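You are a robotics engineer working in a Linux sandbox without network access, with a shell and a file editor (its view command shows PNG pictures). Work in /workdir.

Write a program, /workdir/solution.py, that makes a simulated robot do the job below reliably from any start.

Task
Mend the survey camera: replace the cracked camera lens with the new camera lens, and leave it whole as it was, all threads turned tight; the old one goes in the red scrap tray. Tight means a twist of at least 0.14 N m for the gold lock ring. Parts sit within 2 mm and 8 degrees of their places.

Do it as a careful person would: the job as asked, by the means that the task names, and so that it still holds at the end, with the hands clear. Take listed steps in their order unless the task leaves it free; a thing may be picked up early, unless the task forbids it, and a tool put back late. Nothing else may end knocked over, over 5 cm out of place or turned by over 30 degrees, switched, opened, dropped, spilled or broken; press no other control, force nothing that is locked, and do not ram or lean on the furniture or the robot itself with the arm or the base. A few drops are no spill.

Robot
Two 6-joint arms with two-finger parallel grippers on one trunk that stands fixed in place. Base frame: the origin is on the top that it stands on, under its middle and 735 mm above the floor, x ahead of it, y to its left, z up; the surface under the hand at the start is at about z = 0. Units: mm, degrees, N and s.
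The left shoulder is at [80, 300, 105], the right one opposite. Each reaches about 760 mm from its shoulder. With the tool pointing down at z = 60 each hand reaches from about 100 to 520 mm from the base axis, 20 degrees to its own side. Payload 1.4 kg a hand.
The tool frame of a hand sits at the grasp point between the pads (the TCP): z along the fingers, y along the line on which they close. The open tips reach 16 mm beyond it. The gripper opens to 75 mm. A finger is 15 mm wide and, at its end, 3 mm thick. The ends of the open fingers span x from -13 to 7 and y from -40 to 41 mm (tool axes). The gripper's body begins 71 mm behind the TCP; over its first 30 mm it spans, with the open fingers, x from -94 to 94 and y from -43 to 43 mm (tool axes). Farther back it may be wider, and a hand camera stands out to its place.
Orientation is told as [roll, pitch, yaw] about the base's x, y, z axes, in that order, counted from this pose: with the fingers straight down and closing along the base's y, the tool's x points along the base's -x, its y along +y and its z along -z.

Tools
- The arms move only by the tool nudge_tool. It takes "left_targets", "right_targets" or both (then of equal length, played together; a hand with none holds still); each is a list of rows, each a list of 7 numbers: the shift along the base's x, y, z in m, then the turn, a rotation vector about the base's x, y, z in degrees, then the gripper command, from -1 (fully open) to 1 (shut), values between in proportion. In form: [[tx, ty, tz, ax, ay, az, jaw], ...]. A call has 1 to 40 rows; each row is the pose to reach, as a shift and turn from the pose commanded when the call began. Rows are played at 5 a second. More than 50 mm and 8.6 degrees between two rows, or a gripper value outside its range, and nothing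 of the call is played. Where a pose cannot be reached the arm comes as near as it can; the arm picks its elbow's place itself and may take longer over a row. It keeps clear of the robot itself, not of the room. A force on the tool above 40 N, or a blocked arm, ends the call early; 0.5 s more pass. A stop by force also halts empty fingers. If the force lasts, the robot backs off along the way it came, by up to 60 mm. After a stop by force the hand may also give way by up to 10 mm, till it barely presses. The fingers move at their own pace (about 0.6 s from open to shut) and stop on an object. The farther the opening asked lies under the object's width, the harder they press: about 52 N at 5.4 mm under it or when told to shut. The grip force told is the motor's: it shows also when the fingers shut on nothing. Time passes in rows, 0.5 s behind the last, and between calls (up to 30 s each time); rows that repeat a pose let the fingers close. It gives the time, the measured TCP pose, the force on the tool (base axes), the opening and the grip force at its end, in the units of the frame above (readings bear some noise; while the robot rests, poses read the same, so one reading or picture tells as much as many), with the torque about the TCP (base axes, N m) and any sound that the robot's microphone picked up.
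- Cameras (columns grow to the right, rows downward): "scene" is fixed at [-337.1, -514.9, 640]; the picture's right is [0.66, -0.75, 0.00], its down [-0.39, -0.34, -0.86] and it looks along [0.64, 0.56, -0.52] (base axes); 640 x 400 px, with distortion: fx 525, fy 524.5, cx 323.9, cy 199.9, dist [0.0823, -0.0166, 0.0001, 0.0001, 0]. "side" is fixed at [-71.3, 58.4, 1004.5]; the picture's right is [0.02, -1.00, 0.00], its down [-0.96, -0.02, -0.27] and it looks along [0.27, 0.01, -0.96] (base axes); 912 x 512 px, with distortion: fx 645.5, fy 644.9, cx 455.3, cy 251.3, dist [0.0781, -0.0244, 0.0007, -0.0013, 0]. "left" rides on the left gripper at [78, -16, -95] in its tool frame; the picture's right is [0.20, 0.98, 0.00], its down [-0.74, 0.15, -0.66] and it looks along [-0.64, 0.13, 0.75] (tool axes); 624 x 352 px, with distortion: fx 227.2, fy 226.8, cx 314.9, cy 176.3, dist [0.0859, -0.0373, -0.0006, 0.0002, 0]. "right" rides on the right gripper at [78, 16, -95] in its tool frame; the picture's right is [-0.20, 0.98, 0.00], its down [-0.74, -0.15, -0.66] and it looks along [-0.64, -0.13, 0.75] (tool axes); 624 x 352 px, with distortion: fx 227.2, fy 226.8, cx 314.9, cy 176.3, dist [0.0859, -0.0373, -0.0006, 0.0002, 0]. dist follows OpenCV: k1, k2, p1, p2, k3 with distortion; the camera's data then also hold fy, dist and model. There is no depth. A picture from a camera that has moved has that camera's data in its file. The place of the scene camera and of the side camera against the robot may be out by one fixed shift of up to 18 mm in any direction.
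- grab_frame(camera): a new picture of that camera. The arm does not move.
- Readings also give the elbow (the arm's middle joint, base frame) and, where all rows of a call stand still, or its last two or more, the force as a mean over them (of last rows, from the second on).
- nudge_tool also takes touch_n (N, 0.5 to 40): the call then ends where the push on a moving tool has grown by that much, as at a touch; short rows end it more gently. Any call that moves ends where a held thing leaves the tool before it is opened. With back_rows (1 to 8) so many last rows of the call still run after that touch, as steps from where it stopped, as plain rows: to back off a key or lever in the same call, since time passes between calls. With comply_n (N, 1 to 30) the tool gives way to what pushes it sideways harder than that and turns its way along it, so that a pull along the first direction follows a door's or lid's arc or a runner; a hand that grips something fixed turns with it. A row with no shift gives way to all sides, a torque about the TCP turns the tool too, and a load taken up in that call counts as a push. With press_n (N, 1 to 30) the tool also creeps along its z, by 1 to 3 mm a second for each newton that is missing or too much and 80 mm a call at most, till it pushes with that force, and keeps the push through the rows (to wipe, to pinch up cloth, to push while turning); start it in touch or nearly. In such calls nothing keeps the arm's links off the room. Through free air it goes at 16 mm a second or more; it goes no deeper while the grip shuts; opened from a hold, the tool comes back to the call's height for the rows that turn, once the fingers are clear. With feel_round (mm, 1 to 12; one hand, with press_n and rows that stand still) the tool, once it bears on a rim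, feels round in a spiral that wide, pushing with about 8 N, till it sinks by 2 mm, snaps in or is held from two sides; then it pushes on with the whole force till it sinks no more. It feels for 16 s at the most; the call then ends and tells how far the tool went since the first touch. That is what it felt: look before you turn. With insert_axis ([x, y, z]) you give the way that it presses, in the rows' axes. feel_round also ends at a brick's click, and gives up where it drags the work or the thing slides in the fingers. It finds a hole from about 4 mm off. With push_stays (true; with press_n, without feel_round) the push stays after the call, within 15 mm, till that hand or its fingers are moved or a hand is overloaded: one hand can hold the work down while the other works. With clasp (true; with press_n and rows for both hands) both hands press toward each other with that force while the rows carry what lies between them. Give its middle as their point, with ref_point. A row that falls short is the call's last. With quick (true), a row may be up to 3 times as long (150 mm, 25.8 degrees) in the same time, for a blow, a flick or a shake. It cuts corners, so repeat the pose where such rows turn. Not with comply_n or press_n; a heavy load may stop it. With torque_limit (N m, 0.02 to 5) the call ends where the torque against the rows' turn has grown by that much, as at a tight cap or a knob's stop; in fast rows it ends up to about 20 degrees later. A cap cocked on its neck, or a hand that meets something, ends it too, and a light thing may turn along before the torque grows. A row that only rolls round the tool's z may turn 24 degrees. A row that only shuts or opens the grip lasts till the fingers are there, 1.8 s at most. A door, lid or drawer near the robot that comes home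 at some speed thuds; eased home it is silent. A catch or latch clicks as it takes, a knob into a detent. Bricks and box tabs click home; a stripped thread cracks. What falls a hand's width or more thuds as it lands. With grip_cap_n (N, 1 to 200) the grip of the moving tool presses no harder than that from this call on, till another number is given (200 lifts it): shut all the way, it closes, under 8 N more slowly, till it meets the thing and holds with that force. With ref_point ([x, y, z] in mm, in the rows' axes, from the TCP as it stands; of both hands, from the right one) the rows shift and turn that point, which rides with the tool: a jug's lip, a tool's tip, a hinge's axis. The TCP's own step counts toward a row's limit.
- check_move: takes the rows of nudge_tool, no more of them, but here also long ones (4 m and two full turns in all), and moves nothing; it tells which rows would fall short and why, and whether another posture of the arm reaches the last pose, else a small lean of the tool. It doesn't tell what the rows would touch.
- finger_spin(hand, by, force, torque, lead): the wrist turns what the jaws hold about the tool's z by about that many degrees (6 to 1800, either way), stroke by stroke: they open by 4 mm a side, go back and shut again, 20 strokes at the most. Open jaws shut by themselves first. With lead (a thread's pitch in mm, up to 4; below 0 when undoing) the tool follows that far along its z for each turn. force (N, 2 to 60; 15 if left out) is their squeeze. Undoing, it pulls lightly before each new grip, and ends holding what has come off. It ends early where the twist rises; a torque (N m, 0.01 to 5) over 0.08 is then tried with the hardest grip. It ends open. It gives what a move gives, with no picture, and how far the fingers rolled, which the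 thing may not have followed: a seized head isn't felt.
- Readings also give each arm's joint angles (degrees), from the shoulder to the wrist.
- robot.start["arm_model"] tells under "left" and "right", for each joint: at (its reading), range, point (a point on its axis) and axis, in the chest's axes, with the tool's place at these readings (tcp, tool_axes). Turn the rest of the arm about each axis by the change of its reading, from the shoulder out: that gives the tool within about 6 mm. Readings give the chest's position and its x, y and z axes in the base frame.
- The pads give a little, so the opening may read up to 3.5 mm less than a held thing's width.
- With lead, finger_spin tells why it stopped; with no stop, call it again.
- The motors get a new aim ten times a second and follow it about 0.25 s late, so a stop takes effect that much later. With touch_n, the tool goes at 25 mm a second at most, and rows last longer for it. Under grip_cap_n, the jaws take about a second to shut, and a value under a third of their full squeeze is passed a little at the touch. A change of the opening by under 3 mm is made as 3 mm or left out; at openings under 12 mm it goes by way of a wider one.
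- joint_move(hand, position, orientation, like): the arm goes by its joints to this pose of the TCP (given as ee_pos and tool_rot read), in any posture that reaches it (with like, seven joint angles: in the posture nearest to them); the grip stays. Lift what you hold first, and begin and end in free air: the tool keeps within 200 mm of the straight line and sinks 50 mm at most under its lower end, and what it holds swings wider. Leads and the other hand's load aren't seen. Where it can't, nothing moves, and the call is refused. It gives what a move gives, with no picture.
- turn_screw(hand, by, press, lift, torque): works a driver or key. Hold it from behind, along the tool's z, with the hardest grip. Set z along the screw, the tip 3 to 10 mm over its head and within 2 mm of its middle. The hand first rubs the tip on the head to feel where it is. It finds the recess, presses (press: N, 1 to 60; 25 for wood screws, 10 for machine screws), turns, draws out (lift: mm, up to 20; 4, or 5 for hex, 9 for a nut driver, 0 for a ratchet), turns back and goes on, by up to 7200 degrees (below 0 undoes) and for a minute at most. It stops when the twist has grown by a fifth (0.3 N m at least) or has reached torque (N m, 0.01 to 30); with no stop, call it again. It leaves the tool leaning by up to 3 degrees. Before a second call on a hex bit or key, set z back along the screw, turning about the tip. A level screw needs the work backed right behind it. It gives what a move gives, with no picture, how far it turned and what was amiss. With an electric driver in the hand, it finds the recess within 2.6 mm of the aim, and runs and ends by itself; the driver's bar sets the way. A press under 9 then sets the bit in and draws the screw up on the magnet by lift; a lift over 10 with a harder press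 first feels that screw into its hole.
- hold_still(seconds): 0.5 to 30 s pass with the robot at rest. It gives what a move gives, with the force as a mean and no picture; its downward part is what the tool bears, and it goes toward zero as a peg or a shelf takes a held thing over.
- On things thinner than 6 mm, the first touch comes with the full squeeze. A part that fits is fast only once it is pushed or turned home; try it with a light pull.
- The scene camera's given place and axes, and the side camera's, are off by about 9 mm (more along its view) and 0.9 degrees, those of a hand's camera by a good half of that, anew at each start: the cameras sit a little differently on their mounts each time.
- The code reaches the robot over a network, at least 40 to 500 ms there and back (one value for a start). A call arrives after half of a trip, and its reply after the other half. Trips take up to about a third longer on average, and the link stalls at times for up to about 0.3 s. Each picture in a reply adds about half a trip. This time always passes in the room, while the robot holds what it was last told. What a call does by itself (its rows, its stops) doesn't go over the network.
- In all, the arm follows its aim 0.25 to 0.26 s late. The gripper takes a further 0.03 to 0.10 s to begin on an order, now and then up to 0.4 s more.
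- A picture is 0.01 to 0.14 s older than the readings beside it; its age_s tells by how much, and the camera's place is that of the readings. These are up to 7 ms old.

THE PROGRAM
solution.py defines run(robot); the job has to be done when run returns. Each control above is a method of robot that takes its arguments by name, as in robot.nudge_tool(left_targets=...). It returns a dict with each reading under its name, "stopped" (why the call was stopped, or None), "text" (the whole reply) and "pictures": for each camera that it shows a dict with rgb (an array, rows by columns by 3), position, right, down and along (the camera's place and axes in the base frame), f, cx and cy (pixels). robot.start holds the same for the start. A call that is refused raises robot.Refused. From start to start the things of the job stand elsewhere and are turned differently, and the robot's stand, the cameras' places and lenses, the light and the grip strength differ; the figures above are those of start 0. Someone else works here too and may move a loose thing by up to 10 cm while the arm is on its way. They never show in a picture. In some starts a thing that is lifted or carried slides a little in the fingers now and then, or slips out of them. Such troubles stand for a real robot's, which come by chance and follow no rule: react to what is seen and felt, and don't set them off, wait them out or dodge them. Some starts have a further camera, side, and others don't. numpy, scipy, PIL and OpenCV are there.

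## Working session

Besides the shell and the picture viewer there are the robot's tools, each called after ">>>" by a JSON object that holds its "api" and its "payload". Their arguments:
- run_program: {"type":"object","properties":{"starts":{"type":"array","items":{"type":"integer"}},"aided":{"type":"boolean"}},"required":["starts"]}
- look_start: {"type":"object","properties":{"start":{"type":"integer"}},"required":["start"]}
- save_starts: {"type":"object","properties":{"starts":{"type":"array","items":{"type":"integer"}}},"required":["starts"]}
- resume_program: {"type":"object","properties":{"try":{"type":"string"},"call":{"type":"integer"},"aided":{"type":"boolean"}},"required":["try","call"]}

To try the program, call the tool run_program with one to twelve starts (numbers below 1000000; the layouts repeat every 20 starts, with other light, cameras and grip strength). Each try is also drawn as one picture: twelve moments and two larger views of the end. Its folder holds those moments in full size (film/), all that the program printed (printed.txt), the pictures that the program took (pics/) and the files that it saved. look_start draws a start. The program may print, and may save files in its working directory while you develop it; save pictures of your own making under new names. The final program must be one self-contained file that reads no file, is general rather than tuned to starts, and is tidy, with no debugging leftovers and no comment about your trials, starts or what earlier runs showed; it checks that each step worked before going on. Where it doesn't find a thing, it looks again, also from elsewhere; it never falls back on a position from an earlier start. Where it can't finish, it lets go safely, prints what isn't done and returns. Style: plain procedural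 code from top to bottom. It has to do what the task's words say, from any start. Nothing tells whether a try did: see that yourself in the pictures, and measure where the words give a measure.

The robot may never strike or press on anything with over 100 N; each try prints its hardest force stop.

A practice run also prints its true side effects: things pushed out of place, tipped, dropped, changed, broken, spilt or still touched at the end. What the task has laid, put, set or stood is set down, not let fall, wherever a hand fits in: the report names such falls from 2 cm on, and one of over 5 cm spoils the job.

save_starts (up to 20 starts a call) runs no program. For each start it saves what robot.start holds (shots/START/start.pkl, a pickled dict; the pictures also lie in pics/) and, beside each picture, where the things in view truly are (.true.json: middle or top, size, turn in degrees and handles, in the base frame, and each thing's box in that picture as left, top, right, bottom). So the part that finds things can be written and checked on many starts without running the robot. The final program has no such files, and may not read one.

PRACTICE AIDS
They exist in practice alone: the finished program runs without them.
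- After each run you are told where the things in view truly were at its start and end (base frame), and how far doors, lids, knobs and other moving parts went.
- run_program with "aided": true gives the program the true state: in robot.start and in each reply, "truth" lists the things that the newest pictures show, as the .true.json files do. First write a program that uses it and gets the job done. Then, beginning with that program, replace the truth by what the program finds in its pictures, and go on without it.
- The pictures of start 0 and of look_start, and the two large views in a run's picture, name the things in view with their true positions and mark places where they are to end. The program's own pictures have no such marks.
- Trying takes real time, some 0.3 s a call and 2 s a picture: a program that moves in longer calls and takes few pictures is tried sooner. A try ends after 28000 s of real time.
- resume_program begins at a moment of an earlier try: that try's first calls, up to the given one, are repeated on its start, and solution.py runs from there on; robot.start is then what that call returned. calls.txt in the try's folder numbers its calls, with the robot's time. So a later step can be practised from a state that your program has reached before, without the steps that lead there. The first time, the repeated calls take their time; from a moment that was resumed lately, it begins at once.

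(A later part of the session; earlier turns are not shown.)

```bash
cd /workdir; ls; wc -l src/*.py; cat mk.sh; cat src/10_base.py src/20_cam.py src/30_fit.py
```

```text
an.py
edg.py
exlib.py
fingba.py
fixba.py
geo.py
gp.py
grid.py
kin.py
lay.py
mk.sh
mont.py
ms003.pkl
old
ov.py
par.py
pics
runs
shots
solution.py
src
start0
t1.py
t10.py
t11.py
t12.py
t13.py
t2.py
t3.py
t4.py
t5.py
t6.py
t7.py
t8.py
t9.py
v
  145 src/10_base.py
  164 src/20_cam.py
  171 src/30_fit.py
  244 src/40_arm.py
  272 src/50_room.py
  435 src/60_job.py
   84 src/dev.py
    1 src/exp.py
 1516 total
#!/bin/bash
cd /workdir; cat src/[0-9]*.py src/dev.py src/${1:-exp}.py > solution.py; python3 -c "import ast;ast.parse(open('solution.py').read())"
import cv2
import numpy as np
from numpy.linalg import inv, norm
from scipy.optimize import least_squares, minimize
from scipy.spatial.transform import Rotation

HANDS = ("left", "right")
DOWN = np.diag([-1.0, 1.0, -1.0, 1.0])
FULL_GAP = 75.0
GRID = 50.0
TRAVEL_HEIGHT = 140.0
LEAST_ELBOW = 32.0
YAWS, LEANS = np.arange(0, 360, 10), np.array([0, 8, 16, 24])

LENS_TOP, LENS_RADIUS, GLASS_RADIUS, SPIGOT_RADIUS = 38.1, 14.55, 12.45, 15.6
FLANGE_FOOT, FLANGE_TOP, FLANGE_RADIUS = 13.0, 16.65, 19.0
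RING_TOP, RING_RADIUS, BORE_RADIUS = 14.2, 24.5, 15.4
COLLAR_TOP, COLLAR_BORE, COLLAR_RADIUS = 78.0, 16.1, 21.0
LENS_SEAT, RING_SEAT, RING_LOOSE = 63.35, 71.85, 74.4
TRAY_FLOOR, TRAY_TOP = 4.0, 30.0
THREAD_ANGLE, TIGHT = 1100.0, 0.25

state = {}


class Setback(Exception):
    """A step did not work, but may be tried again."""


class Stuck(Exception):
    """A thing that should lift freely is still held fast."""


class Failed(Exception):
    """A step did not work and could not be put right."""


# ---------------------------------------------------------------- geometry

def frame(place=(0, 0, 0), turn=(0, 0, 0)):
    """4 x 4 pose from a place (mm) and a rotation vector (degrees)."""
    pose = np.eye(4)
    pose[:3, :3] = cv2.Rodrigues(np.radians(np.array(turn, float)))[0]
    pose[:3, 3] = place
    return pose


def turn_of(pose):
    return Rotation.from_matrix(pose[:3, :3]).as_rotvec(degrees=True)


def yaw_of(pose):
    return np.degrees(np.arctan2(-pose[0, 1], pose[1, 1]))


def tilt_of(pose):
    return np.degrees(np.arccos(np.clip(pose[2, 2], -1, 1)))


def wrap(angle):
    return (angle + 180) % 360 - 180


def upright(place, yaw=0.0):
    return frame(place, (0, 0, yaw))


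def shifted(pose, shift):
    return frame(shift) @ pose


def raised(pose, height):
    return shifted(pose, (0, 0, height))


def turned(pose, turn, about):
    """The pose, turned in the room's axes about a point."""
    return frame(about, turn) @ frame(-np.asarray(about)) @ pose


def apply(pose, points):
    return np.asarray(points, float) @ pose[:3, :3].T + pose[:3, 3]


def twists(poses, others):
    """Shift and turn (room axes) that lead from each of the others to each of the poses."""
    poses, others = np.reshape(poses, (-1, 4, 4)), np.reshape(others, (-1, 4, 4))
    turns = Rotation.from_matrix(poses[:, :3, :3] @ others[:, :3, :3].transpose(0, 2, 1))
    return np.c_[poses[:, :3, 3] - others[:, :3, 3], turns.as_rotvec(degrees=True)]


def twisted(poses, changes):
    """The poses, each shifted and turned about its own origin."""
    poses = np.broadcast_to(poses, (len(changes), 4, 4)).copy()
    poses[:, :3, :3] = Rotation.from_rotvec(changes[:, 3:], degrees=True).as_matrix() @ poses[:, :3, :3]
    poses[:, :3, 3] += changes[:, :3]
    return poses


def apart(pose, other):
    """Distance and angle between two poses."""
    twist = twists(pose, other)[0]
    return norm(twist[:3]), norm(twist[3:])


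def beside(pose, other):
    """Level distance between two poses."""
    return norm(pose[:2, 3] - other[:2, 3])


def lattice(*axes):
    return np.stack(np.meshgrid(*axes, indexing="ij"), -1).reshape(-1, len(axes)).astype(float)


def span(half, step):
    return np.arange(-half, half + 1e-6, step)


def circle(radius, z, count=48):
    """Points and tangents of a level circle, counter-clockwise."""
    angle = np.arange(count) * 2 * np.pi / count
    cos, sin = np.cos(angle), np.sin(angle)
    return np.c_[radius * cos, radius * sin, np.full(count, z)], np.c_[-sin, cos, 0 * cos]


def line(start, end, count, inset=0.1):
    """Points and tangents of a straight edge, without its very ends."""
    start, end = np.array(start, float), np.array(end, float)
    along = np.linspace(inset, 1 - inset, count)[:, None]
    return start + along * (end - start), np.tile((end - start) / norm(end - start), (count, 1))


def joined(edges):
    return np.vstack([e[0] for e in edges]), np.vstack([e[1] for e in edges])


def rectangle(half_x, half_y, z, step, inset=0.1, y=0.0):
    corners = [np.array([sx * half_x, y + sy * half_y, z]) for sx, sy in ((1, -1), (1, 1), (-1, 1), (-1, -1))]
    sides = zip(corners, corners[1:] + corners[:1])
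    return joined([line(a, b, max(2, int(norm(b - a) / step)), inset) for a, b in sides])


def drum(radius, low, high):
    return np.vstack([circle(radius, low, 24)[0], circle(radius, high, 24)[0]])


# ---------------------------------------------------------------- pictures

MIXES = {"light": (0.34, 0.33, 0.33), "grey": (1, -0.6, -0.4), "gold": (0.7, 0.3, -1),
         "blue": (-0.5, -0.5, 1), "red": (1, -0.8, -0.2)}


def given_pose(picture):
    pose = frame(picture["position"])
    axes = np.c_[picture["right"], picture["down"], picture["along"]]
    pose[:3, :3] = Rotation.from_matrix(axes).as_matrix()
    return pose


def make_shot(picture, pose):
    """A picture together with its camera's pose and a mask of what the hand hides."""
    rgb = np.asarray(picture["rgb"], np.float32)
    return {"rgb": rgb, "pose": pose, "hidden": np.zeros(rgb.shape[:2], np.uint8),
            "focal": np.array([picture["f"], picture.get("fy", picture["f"])]),
            "centre": np.array([picture["cx"], picture["cy"]]),
            "dist": np.array(picture.get("dist", np.zeros(5)), float)}


def channel(shot, name):
    """One mix of the colours; a leading minus gives its negative."""
    if name not in shot:
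        mix = np.float32(MIXES[name.lstrip("-")]) * (-1 if name[0] == "-" else 1)
        shot[name] = cv2.GaussianBlur(shot["rgb"] @ mix, (0, 0), 0.6)
    return shot[name]


def project(shot, points):
    seen = (points - shot["pose"][:3, 3]) @ shot["pose"][:3, :3]
    depth = np.maximum(seen[..., 2], 1.0)
    x, y = seen[..., 0] / depth, seen[..., 1] / depth
    k1, k2, p1, p2, k3 = shot["dist"]
    r2 = np.minimum(x * x + y * y, 2.6)
    gain = 1 + r2 * (k1 + r2 * (k2 + r2 * k3))
    bent = np.stack([x * gain + 2 * p1 * x * y + p2 * (r2 + 2 * x * x),
                     y * gain + 2 * p2 * x * y + p1 * (r2 + 2 * y * y)], -1)
    return np.clip(bent * shot["focal"] + shot["centre"], -9999, 9999)


def rays(shot, pixels):
    """Viewing directions of pixels, in the camera's axes."""
    flat = ((pixels - shot["centre"]) / shot["focal"]).reshape(-1, 1, 2)
    flat = cv2.undistortPointsIter(flat, np.eye(3), shot["dist"], None, None, (cv2.TERM_CRITERIA_COUNT, 20, 0))
    return np.c_[flat.reshape(-1, 2), np.ones(len(flat))]


def on_level(pose, directions, z=0.0):
    """Where rays from a camera at this pose meet a level plane."""
    ways = directions @ pose[:3, :3].T
    return pose[:2, 3] + ways[:, :2] * ((z - pose[2, 3]) / np.minimum(ways[:, 2], -1e-3))[:, None]


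def sample(image, pixels, outside=0.0):
    """The image's values at pixels, given as an array of any shape."""
    flat = pixels.reshape(-1, 2).astype(np.float32)
    table = np.resize(flat, (len(flat) // 1024 + 1, 1024, 2))
    values = cv2.remap(image, table, None, cv2.INTER_LINEAR, borderMode=cv2.BORDER_CONSTANT, borderValue=outside)
    return values.reshape(-1)[:len(flat)].reshape(pixels.shape[:-1])


def covered(shot, solids, grow=2):
    """Mask of what the hand and these convex solids (point sets) hide."""
    mask = shot["hidden"].copy()
    for solid in solids:
        hull = cv2.convexHull(np.round(project(shot, solid)).astype(np.int32))
        cv2.fillConvexPoly(mask, hull, 1)
        cv2.polylines(mask, [hull], True, 1, 2 * grow)
    return mask


# ---------------------------------------------------------------- the mat's grid

def mat_pixels(shot):
    red, green, blue = cv2.split(cv2.GaussianBlur(shot["rgb"], (0, 0), 1.0))
    return (green - red > 0.17 * green) & (blue - red > 0.08 * green) & (blue < 1.35 * green) & (green > 45)


def bare(shot, points):
    """Whether the picture shows bare mat at each of these points."""
    if "bare" not in shot:
        mat = (mat_pixels(shot) & (shot["hidden"] == 0)).astype(np.uint8)
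        shot["bare"] = cv2.morphologyEx(cv2.medianBlur(mat, 5), cv2.MORPH_OPEN, np.ones((5, 5), np.uint8))
    return sample(shot["bare"], project(shot, points)) > 0


def grid_marks(shot):
    """Pixels on thin bright lines of the mat, with their normals and strengths."""
    smooth = cv2.GaussianBlur(np.log(shot["rgb"] @ np.float32([0.5, 0.35, 0.15]) + 10), (0, 0), 1.1)
    gx, gy, xx, yy, xy = (cv2.Sobel(smooth, -1, a, b) / scale
                          for a, b, scale in ((1, 0, 8), (0, 1, 8), (2, 0, 4), (0, 2, 4), (1, 1, 4)))
    root = np.sqrt((xx - yy) ** 2 / 4 + xy ** 2)
    across, along = (xx + yy) / 2 - root, (xx + yy) / 2 + root
    angle = 0.5 * np.arctan2(2 * xy, xx - yy) + np.pi / 2
    crest = -(gx * np.cos(angle) + gy * np.sin(angle)) / np.minimum(across, -1e-9)
    strength = -across - np.abs(along)
    mat = (mat_pixels(shot) & (shot["hidden"] == 0)).astype(np.uint8)
    mat = cv2.erode(mat, np.ones((7, 7), np.uint8), borderValue=0)
    rows, cols = np.nonzero((mat > 0) & (np.abs(crest) < 0.6) & (strength > 0))
    best = np.argsort(-strength[rows, cols])[:int(np.clip(mat.sum() // 22, 1, 5000))]
    rows, cols = rows[best], cols[best]
    normals = np.c_[np.cos(angle[rows, cols]), np.sin(angle[rows, cols])]
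    return np.c_[cols, rows] + normals * crest[rows, cols, None], normals, strength[rows, cols]


def pose_from_grid(shot, pivot):
    """The camera's true pose, read off the mat's grid near the expected one; None if the grid does not tell."""
    guess = shot["pose"]
    pixels, normals, strength = grid_marks(shot)
    if len(pixels) < 300:
        return None
    marks, aside = rays(shot, pixels), rays(shot, pixels + normals)
    spots = on_level(guess, marks)
    way = on_level(guess, rays(shot, pixels + normals[:, ::-1] * [-1, 1])) - spots
    angle = np.arctan2(way[:, 1], way[:, 0])
    keep = (np.abs(np.sin(2 * angle)) < 0.6) & (norm(spots - guess[:2, 3], axis=1) < 2.2 * guess[2, 3] + 40)
    axis = (np.abs(np.cos(angle)) > 0.707).astype(int)[keep]
    if min(np.sum(axis == 0), np.sum(axis == 1)) < 80:
        return None
    marks, aside, index = marks[keep], aside[keep], np.arange(len(axis))
    weight = np.minimum(strength[keep], np.percentile(strength[keep], 85)) ** 1.5
    weight /= weight.sum()

    def varied(pose, shift, turn):
        return shifted(turned(pose, turn, pivot), shift)

    def phases(x):
        waves = weight * np.exp(2j * np.pi / GRID * on_level(varied(guess, (0, 0, x[3]), x[:3]), marks)[index, axis])
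        return np.array([waves[axis == 0].sum(), waves[axis == 1].sum()])

    def disorder(x):
        return -np.abs(phases(x)).sum() + (x[3] / 150) ** 2

    best = None
    for first in [(0, 0, 0, 0)] + [(a, b, c, 0) for a in (-3, 3) for b in (-3, 3) for c in (-3, 3)]:
        simplex = first + np.vstack([np.zeros(4), np.diag([1.2, 1.2, 1.2, 5])])
        found = minimize(disorder, first, method="Nelder-Mead",
                         options={"initial_simplex": simplex, "xatol": 0.05, "fatol": 1e-3})
        if best is None or found.fun < best.fun:
            best = found
        if best.fun < -0.8:
            break
    phase = np.angle(phases(best.x)) * GRID / (2 * np.pi)
    origin = state.get("grid origin", phase)
    pose = varied(guess, (*((origin - phase + GRID / 2) % GRID - GRID / 2), best.x[3]), best.x[:3])
    for scale in (1.5, 0.7, 0.4):
        spots = on_level(pose, marks)[index, axis]
        lines = np.round((spots - origin[axis]) / GRID) * GRID + origin[axis]
        pixel = np.abs(on_level(pose, aside)[index, axis] - spots) + 1e-6
        near = np.abs(spots - lines) < 4 * scale * pixel
        if min(np.sum(near & (axis == 0)), np.sum(near & (axis == 1))) < 50:
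            return None
        found = least_squares(lambda x: ((on_level(varied(pose, x[:3], x[3:]), marks)[index, axis] - lines) / pixel)[near],
                              np.zeros(6), loss="cauchy", f_scale=scale)
        pose = varied(pose, found.x[:3], found.x[3:])
    spread = np.sqrt(np.diag(inv(found.jac.T @ found.jac + 1e-9 * np.eye(6))))
    if weight[near].sum() < 0.5 or spread[:3].max() > 1.0 or norm(turn_of(pose @ inv(guess))) > 12:
        return None
    state["grid origin"] = origin
    return pose


# ---------------------------------------------------------------- outlines of the things
# An outline is a list of (colour mix, points, tangents, solids that may hide them), in the thing's own frame.
# Seen from outside, the mix is higher to the left of each tangent.

def facing(edge, eye, sign, least=0.0):
    """The part of a level, counter-clockwise edge on the eye's side (sign 1) or on the far side (sign -1)."""
    points, tangents = edge
    ways = (eye - points)[:, :2]
    keep = sign * np.sum(ways * tangents[:, 1::-1] * [1, -1], axis=1) > least * norm(ways, axis=1)
    return points[keep], tangents[keep]


def flanks(radius, low, high, eye, count):
    """The two straight edges of an upright cylinder's silhouette."""
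    bearing = np.arctan2(eye[1], eye[0])
    half = np.arccos(radius / max(np.hypot(eye[0], eye[1]), radius + 1e-3))
    ends = [(radius * np.cos(bearing + s * half), radius * np.sin(bearing + s * half)) for s in (1, -1)]
    return joined([line((*ends[0], low), (*ends[0], high), count), line((*ends[1], high), (*ends[1], low), count)])


def finger_outline(gap):
    edges = []
    for side in (1, -1):
        corners = [(7.3, 20.26, -42), (7.05, 7.52, -10.8), (6.82, 2.87, 16.37), (6.82, 0, 16.37),
                   (-6.33, 0, 15.92), (-50.43, 2.27, -35)]
        corners = [(x, side * (y + gap / 2), z) for x, y, z in corners]
        for a, b, count, inset in zip(corners, corners[1:], (12, 12, 3, 5, 16), (0.1, 0.12, 0.3, 0.2, 0.06)):
            edges.append(line(a, b, count, inset) if side > 0 else line(b, a, count, inset))
    return [("-light", *joined(edges), [])]


def hand_solids(gap):
    """The fingers and the gripper's body, in the tool's frame."""
    tip = [(7, 0, 16.5), (7, 3, 16.5), (-6.5, 0, 16), (-6.5, 3, 16), (7, 0, -11), (7, 7.7, -11), (-30, 0, -11)]
    root = [(7, 0, -11), (7, 7.7, -11), (-30, 0, -11), (8, 0, -72), (8, 33, -72), (-80, 0, -72), (8, 24, -48)]
    fingers = [(np.array(part) + [0, gap / 2, 0]) * [1, side, 1] for part in (tip, root) for side in (1, -1)]
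    return fingers + [lattice((-90, 10), (-60, 60), (-68, -85))]


def lens_outline(eye):
    return [("blue", *facing(circle(GLASS_RADIUS, LENS_TOP - 2.1, 60), eye, -1), []),
            ("blue", *facing(circle(GLASS_RADIUS, LENS_TOP, 60), eye, 1), []),
            ("-light", *facing(circle(LENS_RADIUS, LENS_TOP, 60), eye, -1), []),
            ("-light", *flanks(LENS_RADIUS, FLANGE_TOP + 2, LENS_TOP, eye, 8), []),
            ("-light", *facing(circle(FLANGE_RADIUS, FLANGE_TOP, 60), eye, 1, 0.4), [])]


def free_lens_outline(eye):
    flange = drum(FLANGE_RADIUS, FLANGE_FOOT, FLANGE_TOP)
    return lens_outline(eye) + [("light", *facing(circle(FLANGE_RADIUS, FLANGE_FOOT, 72), eye, 1, 0.55), []),
                                ("-light", *facing(circle(SPIGOT_RADIUS, 0, 72), eye, 1), [flange])]


def ring_outline(eye):
    top, lens = circle(RING_RADIUS, RING_TOP, 80), drum(LENS_RADIUS, RING_TOP, LENS_SEAT + LENS_TOP - RING_SEAT)
    return [("gold", *facing(top, eye, -1), [lens]),
            ("red", *facing(top, eye, 1), []),
            ("gold", *facing(circle(RING_RADIUS - 0.5, 0, 80), eye, 1), []),
            ("gold", *flanks(RING_RADIUS, 0, RING_TOP, eye, 5), [])]


def free_ring_outline(eye):
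    edges = [(mix, points, tangents, []) for mix, points, tangents, _ in ring_outline(eye)]
    return edges + [("-gold", *facing(circle(BORE_RADIUS, RING_TOP, 60), eye, 1), [])]


def collar_outline(eye):
    return [("-light", *circle(COLLAR_BORE, COLLAR_TOP, 60), []), ("light", *circle(COLLAR_RADIUS, COLLAR_TOP, 80), [])]


def tray_outline(eye):
    return [("red", *facing(rectangle(64.7, 49.6, TRAY_TOP, 4, 0.12), eye, -1), []),
            ("red", *facing(rectangle(63.8, 49.3, 0.5, 10, 0.12), eye, 1), [])]


def vise_outline(eye):
    body = lattice((-33, 33), (-39, 39), (12, 58))
    tower = drum(RING_RADIUS + 1, 58, LENS_SEAT + LENS_TOP)
    jaws = [lattice((-30, 30), (y - 9, y + 9), (12, 44)) for y in (-49, 49)]
    screw = lattice((-16, 16), (-120, -58), (12, 44))
    return [("grey", *facing(rectangle(59.67, 99.67, 11.75, 5), eye, -1), [body, tower, screw] + jaws),
            ("grey", *facing(rectangle(59.9, 99.9, 0.3, 5), eye, 1), [screw]),
            ("light", *rectangle(29.3, 8.28, 44.2, 4, 0.15, 48.93), [body, tower]),
            ("light", *rectangle(29.3, 8.28, 44.2, 4, 0.15, -48.93), [body, tower])]


# ---------------------------------------------------------------- fitting outlines to a picture

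def visible_edges(shot, pose, outline, solids=()):
    """Per colour mix: the unhidden points of an outline at this pose, their pixels and outward normals."""
    parts = []
    height, width = shot["hidden"].shape
    for mix, points, tangents, own in outline(apply(inv(pose), shot["pose"][:3, 3])):
        if len(points) == 0:
            continue
        pixels = project(shot, apply(pose, points))
        way = project(shot, apply(pose, points + 0.1 * tangents)) - pixels
        normals = way[:, ::-1] * [-1, 1] / (norm(way, axis=1, keepdims=True) + 1e-9)
        mask = covered(shot, [apply(pose, solid) for solid in own] + list(solids))
        keep = (sample(mask, pixels, 1) == 0) & np.all((pixels > 4) & (pixels < [width - 5, height - 5]), axis=1)
        if keep.any():
            parts.append((mix, points[keep], pixels[keep], normals[keep]))
    return parts


def nearest_edges(image, pixels, normals, reach):
    """Along each normal, how far off the best falling edge lies, and its strength."""
    steps = span(reach + 1, 0.5)
    across = steps[None, :, None] * normals[:, None]
    profile = sum(sample(image, (pixels + k * normals[:, ::-1] * [-1, 1])[:, None] + across, np.nan) for k in (-1, 0, 1))
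    fall = np.nan_to_num(profile[:, :-2] - profile[:, 2:]) / 3
    peak = (fall[:, 1:-1] >= fall[:, 2:]) & (fall[:, 1:-1] >= fall[:, :-2])
    score = np.where(peak, fall[:, 1:-1], 0) * np.exp(-0.5 * (steps[2:-2] / reach) ** 2)
    best, index = score.argmax(axis=1) + 1, np.arange(len(pixels))
    before, top, after = (fall[index, best + k] for k in (-1, 0, 1))
    fine = 0.25 * np.clip((before - after) / np.minimum(before - 2 * top + after, -1e-6), -1, 1)
    return steps[best + 1] + fine, np.where(score.max(axis=1) > 0, top, 0)


def edge_scores(shot, pose, outline, shifts, solids=()):
    """How well an outline lies on edges under each of the shifts."""
    score = np.zeros(len(shifts))
    for mix, points, _, normals in visible_edges(shot, pose, outline, solids):
        image = cv2.GaussianBlur(channel(shot, mix), (0, 0), 1.0)
        pixels = project(shot, apply(pose, points)[None] + shifts[:, None])
        score += np.clip(sample(image, pixels - 1.5 * normals) - sample(image, pixels + 1.5 * normals), -20, 20).sum(axis=1)
    return score


def best_shift(shot, poses, outline, shifts, solids=()):
    """Of one or more poses under each of the shifts, the one where an outline lies best on edges."""
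    poses = np.reshape(poses, (-1, 4, 4))
    scores = np.array([edge_scores(shot, pose, outline, shifts, solids) for pose in poses])
    pose, shift = np.unravel_index(scores.argmax(), scores.shape)
    return shifted(poses[pose], shifts[shift])


def fit(shot, guess, outline, leeway, solids=(), pivot=(0, 0, 0), reaches=(4, 2.5, 1.5)):
    """Fit an outline to the picture's edges; gives the pose and the share of the outline that lies on edges.

    leeway: how far the guess may be out, along and about the thing's own axes at the pivot (0 holds it).
    """
    leeway, pivot = np.array(leeway, float), np.array(pivot, float)
    free = leeway > 0
    x, share = np.zeros(free.sum()), 0.0

    def placed(x):
        change = np.zeros(6)
        change[free] = x
        return guess @ frame(pivot + change[:3], change[3:]) @ frame(-pivot)

    for reach in reaches:
        parts = visible_edges(shot, placed(x), outline, solids)
        if sum(len(part[1]) for part in parts) < 15:
            return placed(x), 0.0
        points, pixels, normals = (np.vstack([part[k] for part in parts]) for k in (1, 2, 3))
        offset, strength = np.hstack([nearest_edges(channel(shot, part[0]), part[2], part[3], reach) for part in parts])
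        hits, weight = pixels + normals * offset[:, None], np.clip((strength - 2) / 5, 0, 1)

        def misses(x):
            return np.sum((project(shot, apply(placed(x), points)) - hits) * normals, axis=1)

        def cost(x):
            miss = misses(x) / (0.25 * reach)
            return np.r_[weight * np.sign(miss) * np.sqrt(np.log1p(miss ** 2)), x / leeway[free]]

        x = least_squares(cost, x, max_nfev=25).x
        share = np.mean((np.abs(misses(x)) < 0.8) & (weight > 0.3))
    return placed(x), share
```

```bash
cd /workdir; cat src/40_arm.py
```

```text
# ---------------------------------------------------------------- the arms and where they truly are

def begin(robot):
    state.clear()
    state.update(robot=robot, reply=robot.start, things={"trunk": np.eye(4)}, lost={}, held=None, busy=None,
                 refused=[], mat=np.zeros(MAP_SHAPE, bool), thread=0.0)
    chest = frame(robot.start["chest position"])
    chest[:3, :3] = np.transpose(robot.start["chest axes"])
    for hand in HANDS:
        model = robot.start["arm_model"][hand]
        joints = norm(model["axis"], axis=1) > 0.5
        at, axes, points, ranges = (np.array(model[key], float)[joints] for key in ("at", "axis", "point", "range"))
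        ranges[2, 0] = max(ranges[2, 0], LEAST_ELBOW)
        tool = frame(model["tcp"])
        tool[:3, :3] = Rotation.from_matrix(np.transpose(model["tool_axes"])).as_matrix()
        state[hand] = {"joints": joints, "at": at, "axes": axes @ chest[:3, :3].T, "points": apply(chest, points),
                       "ranges": ranges, "tool": chest @ tool, "gap": FULL_GAP, "calibrated": False,
                       "mount": inv(read_pose(hand)) @ given_pose(robot.start["pictures"][hand]),
                       "seen at": np.zeros((0, 6)), "seen errors": np.zeros((0, 6)),
                       "joint error": np.zeros(6), "fixed error": np.zeros(6), "local errors": np.zeros((0, 6))}
        state["things"][hand + " foot"] = frame((*state[hand]["points"][0, :2], 0))


def reading(hand, name):
    return np.array(state["reply"][hand + "_" + name], float)


def read_pose(hand):
    """The tool's pose as the motors tell it."""
    pose = frame(reading(hand, "ee_pos"))
    pose[:3, :3] = Rotation.from_euler("xyz", reading(hand, "tool_rot"), degrees=True).as_matrix()
    return pose @ DOWN


def joint_angles(hand):
    return reading(hand, "joint angles")[None, state[hand]["joints"]]


def chain(hand, angles):
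    """Tool poses as they would be read at these joint angles, and their Jacobians."""
    arm = state[hand]
    poses, axes, points = np.tile(np.eye(4), (len(angles), 1, 1)), [], []
    for axis, point, turns in zip(arm["axes"], arm["points"], (angles - arm["at"]).T):
        axes.append(poses[:, :3, :3] @ axis)
        points.append(poses[:, :3, :3] @ point + poses[:, :3, 3])
        poses[:, :3, :3] = Rotation.from_rotvec(axes[-1] * turns[:, None], degrees=True).as_matrix() @ poses[:, :3, :3]
        poses[:, :3, 3] = points[-1] - poses[:, :3, :3] @ point
    poses = poses @ arm["tool"]
    columns = [np.c_[np.radians(np.cross(axis, poses[:, :3, 3] - point)), axis] for axis, point in zip(axes, points)]
    return poses, np.stack(columns, -1)


def closeness(angles, others):
    return np.exp(-0.5 * np.sum((angles[:, None] - others) ** 2, axis=2) / 60 ** 2)


def errors_at(hand, angles, jacobians):
    """Shift and turn from the tool's reading to its true pose, at these joint angles."""
    arm = state[hand]
    return jacobians @ arm["joint error"] + arm["fixed error"] + closeness(angles, arm["seen at"]) @ arm["local errors"]


def learn(hand, tool):
    """Add a true pose of the tool to those seen before, and fit the arm's errors to them (a Gaussian process)."""
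    arm = state[hand]
    angles = arm["seen at"] = np.vstack([arm["seen at"], joint_angles(hand)])[-40:]
    errors = arm["seen errors"] = np.vstack([arm["seen errors"], twists(tool, read_pose(hand))])[-40:]
    joint, fixed, noise, scale = 2.0, 30.0, 0.5, np.diag([1, 1, 1, 0.1, 0.1, 0.1])
    jacobians = chain(hand, angles)[1].reshape(-1, 6)
    kernel = joint * jacobians @ jacobians.T + np.kron(fixed + closeness(angles, angles) + noise * np.eye(len(angles)), scale)
    weights = np.linalg.solve(kernel, errors.ravel())
    arm["joint error"], arm["local errors"] = joint * jacobians.T @ weights, weights.reshape(-1, 6) @ scale
    arm["fixed error"] = fixed * arm["local errors"].sum(axis=0) + noise * arm["local errors"][-1]


def tool_pose(hand):
    """The tool's true pose."""
    angles = joint_angles(hand)
    return twisted(read_pose(hand), errors_at(hand, angles, chain(hand, angles)[1]))[0]


def polar(hand, places):
    """Distance and bearing of places from the foot of an arm."""
    way = np.asarray(places)[..., :2] - state[hand]["points"][0, :2]
    return norm(way, axis=-1), np.degrees(np.arctan2(way[..., 1], way[..., 0]))


def solve(hand, poses):
    """For true tool poses: joint angles, degrees left to the nearest joint's end, and the poses as they would be read."""
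    arm, poses = state[hand], np.array(poses)
    angles = np.tile(arm["at"], (len(poses), 1))
    angles[:, 0] = arm["axes"][0, 2] * polar(hand, poses[:, :3, 3])[1]
    for _ in range(16):
        reads, jacobians = chain(hand, angles)
        errors = errors_at(hand, angles, jacobians)
        misses = twists(poses, twisted(reads, errors))
        if np.abs(misses).max() < 0.05:
            break
        across = jacobians.transpose(0, 2, 1)
        steps = np.linalg.solve(across @ jacobians + 1e-3 * np.eye(6), across @ misses[..., None])[..., 0]
        angles += steps / np.maximum(np.abs(steps).max(axis=1, keepdims=True) / 30, 1)
    room = np.minimum(angles - arm["ranges"][:, 0], arm["ranges"][:, 1] - angles).min(axis=1)
    return angles, room - 10 * norm(misses, axis=1), twisted(poses, -errors)


def calibrate(hand, picture):
    """Find how the hand's camera sits on its mount, from the open fingers in its picture."""
    arm, shot = state[hand], make_shot(picture, np.eye(4))
    fingers = finger_outline(reading(hand, "finger_gap"))
    tool = best_shift(shot, inv(arm["mount"]), lambda eye: fingers, lattice(span(12, 1), span(12, 1), span(26, 2)))
    tool, share = fit(shot, tool, lambda eye: fingers, (5, 5, 5, 0.4, 0.4, 0.4), pivot=arm["mount"][:3, 3])
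    if share > 0.7:
        arm["mount"], arm["calibrated"] = inv(tool), True


def look(hand):
    """A picture from the hand's camera; the grid in it tells where the hand truly is, and where the mat is bare."""
    arm, picture = state[hand], state["robot"].grab_frame(camera=hand)["pictures"][hand]
    if not arm["calibrated"]:
        calibrate(hand, picture)
    tool = tool_pose(hand)
    shot = state["shot"] = make_shot(picture, tool @ arm["mount"])
    shot["hidden"] = covered(shot, [apply(tool, solid) for solid in hand_solids(reading(hand, "finger_gap"))])
    pose = pose_from_grid(shot, tool[:3, 3]) if arm["calibrated"] else None
    shot["sure"] = pose is not None
    if shot["sure"]:
        shot["pose"] = pose
        learn(hand, pose @ inv(arm["mount"]))
        state["mat"] |= bare(shot, MAP).reshape(MAP_SHAPE) & (norm(MAP - pose[:3, 3], axis=1) < 3 * pose[2, 3]).reshape(MAP_SHAPE)
    return shot


# ---------------------------------------------------------------- moving

def rows_for(hand, reads, start):
    changes = twists(reads, start) * [0.001, 0.001, 0.001, 1, 1, 1]
    for before, turn in zip(changes[:, 3:], changes[1:, 3:]):
        other_way = turn * (1 - 360 / (norm(turn) + 1e-9))
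        if norm(other_way - before) < norm(turn - before) > 90:
            turn[:] = other_way
    return np.c_[changes, np.full(len(changes), 1 - 2 * state[hand]["gap"] / FULL_GAP)].tolist()


def move(hand, poses, step=25.0, turn_step=8.0, rest=1, **options):
    """Send the tool through true poses on straight lines; False where a torque limit ended it."""
    reads = [read_pose(hand)]
    for goal in solve(hand, poses)[2]:
        twist = twists(goal, reads[-1])
        count = int(np.ceil(max(norm(twist[0, :3]) / step, norm(twist[0, 3:]) / turn_step, 1)))
        reads += list(twisted(reads[-1], twist * np.arange(1, count + 1)[:, None] / count))
    reads += reads[-1:] * rest
    for first in range(1, len(reads), 21):
        rows = rows_for(hand, reads[first:first + 21], reads[first - 1])
        state["reply"] = state["robot"].nudge_tool(**{hand + "_targets": rows}, **options)
        stopped = state["reply"]["stopped"]
        if stopped and "torque grew" in stopped:
            return False
        if stopped:
            raise Setback(stopped)
    return True


def settle(hand, goal):
    """Take up what the soft joints left short of the goal."""
    for _ in range(3):
        distance, angle = apart(goal, tool_pose(hand))
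        if distance < 1.0 and angle < 0.8:
            return
        if distance > 25 or angle > 10:
            raise Setback("the hand fell short")
        move(hand, [goal])


def aloft(hand, pose):
    """The pose at travelling height, leaning outward as far as the arm needs, and its joint angles."""
    top = raised(pose, max(TRAVEL_HEIGHT - pose[2, 3], 0))
    bearing = np.radians(polar(hand, top[:3, 3])[1])
    leans = np.arange(0, 50, 4)
    options = twisted(top, leans[:, None] * [0, 0, 0, np.sin(bearing), -np.cos(bearing), 0])
    angles, room, _ = solve(hand, options)
    best = np.argmax(np.minimum(room, 4) - 0.01 * leans)
    return options[best], angles[best]


def drawn_in(hand, pose, radius):
    """The pose, moved toward the arm's foot until it lies within a radius."""
    distance, bearing = polar(hand, pose[:3, 3])
    return shifted(pose, apply(upright((0, 0, 0), bearing), (min(radius - distance, 0), 0, 0)))


def route(hand, goal):
    """Poses that lead up, over and down to the goal; the arm draws in on the way where it would come near things."""
    start, heights, options = tool_pose(hand), height_map(), []
    for radius in (600, 280, 240, 200):
        stops = [start, drawn_in(hand, start, radius), drawn_in(hand, goal, radius), goal]
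        stops = [aloft(hand, pose)[1] for pose in stops]
        legs = [np.linspace(a, b, int(np.abs(b - a).max() / 6 + 1.9))[1:] for a, b in zip(stops, stops[1:])]
        angles = np.vstack(stops[:1] + legs)
        reads, jacobians = chain(hand, angles)
        poses = twisted(reads, errors_at(hand, angles, jacobians))
        options.append((crowding(raised(poses, -25), heights, FULL_GAP).max() + 0.2 * len(poses), [*poses, goal]))
    return min(options, key=lambda option: option[0])[1]


def can_reach(hand, goal):
    make_way(hand)
    poses = route(hand, goal)
    rows = rows_for(hand, solve(hand, poses[:-2:3] + poses[-2:])[2], read_pose(hand))
    return "fall short" not in state["robot"].check_move(**{hand + "_targets": rows})["text"]


def grip_pose(place, yaw, lean=0.0, depth=0.0):
    """The tool over a place that lies depth beyond its TCP; it leans about the line on which the fingers close."""
    return upright(place, yaw) @ frame(turn=(0, -lean, 0)) @ DOWN @ frame((0, 0, -depth))


def park(hand):
    foot = state[hand]["points"][0]
    side = upright((*foot[:2], TRAVEL_HEIGHT), 35 * np.sign(foot[1]))
    move(hand, route(hand, side @ grip_pose((220, 0, 0), 0, 8)))
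    state["busy"] = None


def make_way(hand):
    if state["busy"] not in (None, hand):
        park(state["busy"])
    state["busy"] = hand


def travel(hand, goal):
    """Bring a hand to travelling height over the goal, with the other one out of its way."""
    make_way(hand)
    goal = aloft(hand, goal)[0]
    move(hand, route(hand, goal))
    distance, angle = apart(goal, tool_pose(hand))
    if distance > 25 or angle > 10:
        raise Setback("the hand fell short")


def set_gap(hand, gap, rise=0.0, **options):
    state[hand]["gap"] = gap
    move(hand, [raised(tool_pose(hand), rise)], rest=3, **options)
```

```bash
cd /workdir; cat src/50_room.py
```

```text
# ---------------------------------------------------------------- what stands where

CELL = 4.0
MAP_X, MAP_Y = np.arange(-100, 760, CELL), np.arange(-700, 700, CELL)
MAP, MAP_SHAPE = lattice(MAP_X, MAP_Y, [0]), (len(MAP_X), len(MAP_Y))

# Per kind of thing, the boxes that it fills: x from, x to, y from, y to, top.
BOXES = {"trunk": [(-100, 30, -35, 35, 400)],
         "foot": [(-45, 45, -45, 45, 140)],
         "leaflet": [(-100 + 12 * step, 100, -216, 216, 20 * step + 15) for step in range(14)],
         "vise": [(-60, 60, -100, 100, 12), (-33, 48, -39, 39, 60), (-30, 30, -58, 58, 45), (-22, 22, -122, -58, 46),
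                  (-21, 21, -21, 21, COLLAR_TOP)],
         "tray": [(-65, 65, -50, 50, TRAY_FLOOR), (-66, -61, -50, 50, TRAY_TOP), (61, 66, -50, 50, TRAY_TOP),
                  (-65, 65, -51, -46, TRAY_TOP), (-65, 65, 46, 51, TRAY_TOP)],
         "ring": [(-25, 25, -25, 25, RING_TOP)],
         "lens": [(-19, 19, -19, 19, LENS_TOP)]}


def kind_of(name):
    return name.split()[-1]


def known_heights():
    heights = np.zeros(len(MAP), np.float32)
    for name, pose in state["things"].items():
        near = np.nonzero(np.abs(MAP - pose[:3, 3])[:, :2].max(axis=1) < 250)[0]
        x, y, _ = apply(inv(upright(pose[:3, 3], yaw_of(pose))), MAP[near]).T
        for x0, x1, y0, y1, top in BOXES[kind_of(name)]:
            inside = near[(x >= x0) & (x <= x1) & (y >= y0) & (y <= y1)]
            heights[inside] = np.maximum(heights[inside], pose[2, 3] + top)
    return heights.reshape(MAP_SHAPE)


def depth_in(mask):
    return CELL * cv2.distanceTransform(mask.astype(np.uint8), cv2.DIST_L2, 5)


def height_map():
    """How high things may stand: known ones by their boxes, all else that is no bare mat as a steep hill."""
    known = known_heights()
    return np.maximum(known, np.minimum(1.7 * depth_in(~state["mat"] & (known == 0)), 280))


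def on_map(image, points):
    return sample(image, (np.asarray(points)[..., 1::-1] - [MAP_Y[0], MAP_X[0]]) / CELL)


def patches(shot, colour, z):
    """Middle and sides of each patch of a colour, taken to lie at height z."""
    red, green, blue = cv2.split(cv2.GaussianBlur(shot["rgb"], (0, 0), 0.8))
    mask = {"blue": (blue > 1.3 * green) & (blue > 1.5 * red) & (blue > 40),
            "gold": (red > 1.5 * blue) & (green > 1.3 * blue) & (red < 1.6 * green) & (red > 50),
            "red": (red > 1.7 * green) & (red > 1.7 * blue) & (red > 50)}[colour]
    mask = cv2.morphologyEx((mask & (shot["hidden"] == 0)).astype(np.uint8), cv2.MORPH_CLOSE, np.ones((5, 5), np.uint8))
    found = []
    for contour in cv2.findContours(mask, cv2.RETR_EXTERNAL, cv2.CHAIN_APPROX_NONE)[0]:
        if cv2.contourArea(contour) > 12:
            middle, sides, _ = cv2.minAreaRect(np.float32(on_level(shot["pose"], rays(shot, contour[:, 0]), z)))
            if norm(middle - shot["pose"][:2, 3]) < 3 * shot["pose"][2, 3]:
                found.append((np.array(middle), np.sort(sides)))
    return found


def in_tray(pose):
    return "tray" in state["things"] and np.all(np.abs(apply(inv(state["things"]["tray"]), pose[:3, 3])[:2]) < (56, 41))


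def hand_points(gap):
    """Points on the lower side of the fingers, the gripper's body and the wrist, in the tool's frame."""
    edges = (((7, 3, 16), (7, 20, -42)), ((7, 0, 16), (7, 0, -42)), ((-6.5, 3, 16), (-80, 20, -70)), ((-6.5, 0, 16), (-80, 2, -70)))
    finger = joined([line(*edge, 12, 0) for edge in edges])[0] + [0, gap / 2, 0]
    return np.vstack([finger, finger * [1, -1, 1], lattice(span(94, 23.5), span(66, 22), [-71]), circle(75, -190, 12)[0]])


def reach_costs(hand, poses):
    """How near each tool pose lies to the ends of the arm's reach; infinite beyond them."""
    angles, room, _ = solve(hand, poses)
    cramped = np.maximum(190 - polar(hand, poses[:, :3, 3])[0], 0)
    costs = np.where(room > 5, np.maximum(16 - room, 0) + 0.03 * np.abs(angles[:, 5]) + 0.3 * cramped, np.inf)
    for other, pose in state["refused"]:
        twist = twists(poses, pose)
        there = (other == hand) & (norm(twist[:, :3], axis=1) < 15)
        costs[there] += np.where(norm(twist[there, 3:], axis=1) < 12, np.inf, 10)
    return costs


def crowding(poses, heights, gap):
    """How near the hand comes to things at each tool pose."""
    points = hand_points(gap) @ poses[:, :3, :3].transpose(0, 2, 1) + poses[:, None, :3, 3]
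    near = on_map(cv2.dilate(heights, np.ones((5, 5), np.uint8)), points) + 10 - points[..., 2]
    return 3 * np.maximum(near.max(axis=1), 0)


def confirmed(hand, pose):
    """Ask the robot whether a hand can go to a pose; a refused pose is not planned again."""
    if can_reach(hand, pose):
        return True
    state["refused"].append((hand, pose))
    return False


def view(place):
    """A picture of a place from above, or None if no hand gets there."""
    poses = np.array([grip_pose((*place[:2], TRAVEL_HEIGHT), yaw, lean) for yaw in YAWS[::2] for lean in (0, 12, 24)])
    backs = np.repeat([0, 50, 100, 160], len(poses))
    poses = np.tile(poses, (4, 1, 1))
    poses[:, :2, 3] += backs[:, None] * poses[:, 1::-1, 1] * [-1, 1]
    leans = np.degrees(np.arccos(np.clip(-poses[:, 2, 2], -1, 1)))
    costs = crowding(poses, height_map(), FULL_GAP) + 0.1 * backs + 0.2 * leans
    for _ in range(4):
        totals = np.array([costs + reach_costs(hand, poses) + 5 * (hand != state["busy"]) for hand in HANDS])
        if state["held"]:
            totals[HANDS.index(state["held"]["hand"]) - 1] = np.inf
        hand, best = np.unravel_index(totals.argmin(), totals.shape)
        if totals.min() < 70 and confirmed(HANDS[hand], poses[best]):
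            travel(HANDS[hand], poses[best])
            return look(HANDS[hand])
    return None


# ---------------------------------------------------------------- finding things

# Per kind of thing: its colour, the height and width of that colour, its outline, and where the mat shows round it.
LOOKS = {"lens": ("blue", 37, 25, free_lens_outline, 32), "ring": ("gold", 10, 52, free_ring_outline, 38),
         "tray": ("red", 22, 120, tray_outline, 95), "vise": ("gold", 82, 52, ring_outline, 125)}
MOUNTED_OUTLINES = {"lens": lens_outline, "ring": ring_outline}


def sightings(name, shot):
    """Where a picture shows a thing (of the vise: its ring), each with a measure of how well."""
    kind, found, solids = kind_of(name), [], carried_solids()
    colour, z, width, outline, around = LOOKS[kind]
    others = [pose for other, pose in state["things"].items() if other != name and kind_of(other) == kind]
    shifts = lattice(span(0.36 * width, width / 50), span(0.36 * width, width / 50), [0])
    for middle, sides in patches(shot, colour, z):
        if sides[0] < 0.3 * width or sides[1] > 2 * width:
            continue
        floor = TRAY_FLOOR if kind in ("lens", "ring") and in_tray(frame((*middle, 0))) else 0
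        place = (*middle, RING_SEAT if kind == "vise" else floor)
        pose = best_shift(shot, [upright(place, yaw) for yaw in range(0, 180 if kind == "tray" else 1, 5)], outline, shifts, solids)
        pose, share = fit(shot, pose, outline, (4, 4, 0, 0, 0, 5 * (kind == "tray")), solids)
        free = bare(shot, apply(pose, circle(around, 0)[0]) * [1, 1, 0]).mean()
        if (share > 0.65 and free > 0.2 or floor and share > 0.4) and all(beside(pose, other) > 25 for other in others):
            yaw = mark_yaw(shot, pose)[0] if kind == "lens" else yaw_of(pose)
            found.append((share + free / 2 - beside(pose, shot["pose"]) / 1000, upright((*pose[:2, 3], floor), yaw)))
    return found


def note_best(name, found):
    if found:
        state["things"][name] = max(found, key=lambda sighting: sighting[0])[1]
    return bool(found)


def find(name):
    """Look for a thing: in the last picture, then from above one place after the other, from where it last was."""
    if name in state["things"] or note_best(name, sightings(name, state["shot"])):
        return
    last = state["lost"].get(name, frame((250, 0, 0)))[:2, 3]
    places = np.vstack([last + lattice(span(110, 110), span(130, 130)), lattice((90, 240, 390, 540), span(480, 160))])
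    for place in places[np.argsort(norm(places - last, axis=1))]:
        shot = view(place)
        if shot and note_best(name, sightings(name, shot)):
            return
    raise Failed(f"the {name} was not found")


def forget(name):
    state["lost"][name] = state["things"].pop(name)


def find_leaflet():
    """The standing leaflet, from its footprint on the mat."""
    around, best = span(240, CELL), 0.3
    for yaw in span(45, 2.5):
        x, y, _ = apply(upright((0, 0, 0), -yaw), lattice(around, around, [0])).T
        inside = (np.abs(x) < 92) & (np.abs(y) < 210)
        edging = (x > -116) & (x < 0) & (np.abs(y) < 230) & ~inside
        kernel = (edging / edging.sum() - 6 * inside / inside.sum()).reshape(len(around), -1)
        scores = cv2.filter2D(np.float32(state["mat"]), -1, kernel, borderType=cv2.BORDER_CONSTANT)
        if scores.max() > best:
            best, state["things"]["leaflet"] = scores.max(), upright(MAP[scores.argmax()], yaw)


def survey():
    """Look over the table with both hands, and find all that the job needs."""
    shots = []
    for hand in HANDS:
        foot = state[hand]["points"][0]
        inward = -np.sign(foot[1])
        for bearing, yaw in ((-8, 0), (28, 8), (58, 25)):
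            travel(hand, upright((*foot[:2], TRAVEL_HEIGHT), inward * bearing) @ grip_pose((215, 0, 0), inward * yaw))
            shots.append(look(hand))
        if not len(state[hand]["seen at"]):
            raise Failed(f"the {hand} hand's camera could not be placed")
    find_leaflet()
    for name in ("vise", "tray", "new lens"):
        note_best(name, [found for shot in shots if shot["sure"] for found in sightings(name, shot)])
        find(name)


def on_vise(pose):
    return beside(pose, state["things"]["vise"]) < 8


def carried_solids():
    if not state["held"]:
        return []
    pose = tool_pose(state["held"]["hand"]) @ state["held"]["grip"]
    if kind_of(state["held"]["name"]) == "ring":
        return [apply(pose, drum(RING_RADIUS, 0, RING_TOP))]
    return [apply(pose, drum(SPIGOT_RADIUS, 0, LENS_TOP)), apply(pose, drum(FLANGE_RADIUS, FLANGE_FOOT, FLANGE_TOP))]


def refit(name, shot, reach=5.0, rise=0.0):
    """Measure a thing anew near where it was; rise: how far its height may have changed."""
    pose, kind = state["things"][name], kind_of(name)
    outline = MOUNTED_OUTLINES[kind] if on_vise(pose) else LOOKS[kind][3]
    pose = best_shift(shot, pose, outline, lattice(span(reach, 1), span(reach, 1), span(rise, 1)), carried_solids())
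    pose, share = fit(shot, pose, outline, (3, 3, rise, 0, 0, 0), carried_solids())
    if share < (0.3 if pose[2, 3] > 2 else 0.5):
        if not on_vise(state["things"][name]):
            forget(name)
        raise Setback(f"the {name} is not where it was")
    state["things"][name] = pose
    return pose


def mark_yaw(shot, pose):
    """The bearing of the red mark on a lens's rim, and how clearly it stands out."""
    rims = np.array([circle(radius, LENS_TOP, 360)[0] for radius in (12.9, 13.4, 13.9)])
    red = sample(channel(shot, "red"), project(shot, apply(pose, rims))).mean(axis=0)
    red -= np.median(red)
    peak, around = red.argmax(), np.arange(-15, 16)
    weight = np.maximum(red[(peak + around) % 360] - 0.4 * red[peak], 0)
    return yaw_of(pose) + peak + around @ weight / max(weight.sum(), 1e-6), red[peak]


def measure_vise():
    """From above: the axis of the camera's mount, and the way that its key slot points (the vise's -x)."""
    things = state["things"]
    for _ in range(3):
        shot = view(things["vise"][:2, 3])
        if shot and note_best("vise", sightings("vise", shot)):
            break
        forget("vise")
        find("vise")
    else:
        raise Failed("the camera in its vise could not be measured")
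    axis = things["vise"][:3, 3]
    pose = best_shift(shot, [upright(axis, yaw) for yaw in range(-90, 90, 2)], vise_outline, lattice(span(2, 2), span(2, 2), [0]))
    yaw = yaw_of(fit(shot, pose, vise_outline, (2, 2, 0, 0, 0, 3))[0])
    if abs(wrap(mark_yaw(shot, upright(axis + (0, 0, LENS_SEAT)))[0] - yaw)) < 90:
        yaw += 180
    things["vise"] = upright(axis, yaw)
    things["ring"], things["old lens"] = upright(axis + (0, 0, RING_SEAT)), upright(axis + (0, 0, LENS_SEAT), yaw + 180)


def free_spots(count):
    """Places with bare mat all round, well within an arm's reach and near the vise."""
    places = lattice(np.arange(100, 480, 20), span(480, 20), [0])
    room = on_map(depth_in(state["mat"] & (known_heights() == 0)), places)
    reach = np.array([polar(hand, places)[0] for hand in HANDS])
    scores = 2 * np.minimum(room, 90) - 0.3 * norm(places - state["things"]["vise"][:3, 3], axis=1) - np.abs(reach - 270).min(axis=0)
    scores[room < 45] = -np.inf
    spots = []
    while len(spots) < count and np.isfinite(scores.max()):
        spots.append(places[scores.argmax()])
        scores[norm(places - spots[-1], axis=1) < 90] = -np.inf
    return spots
```

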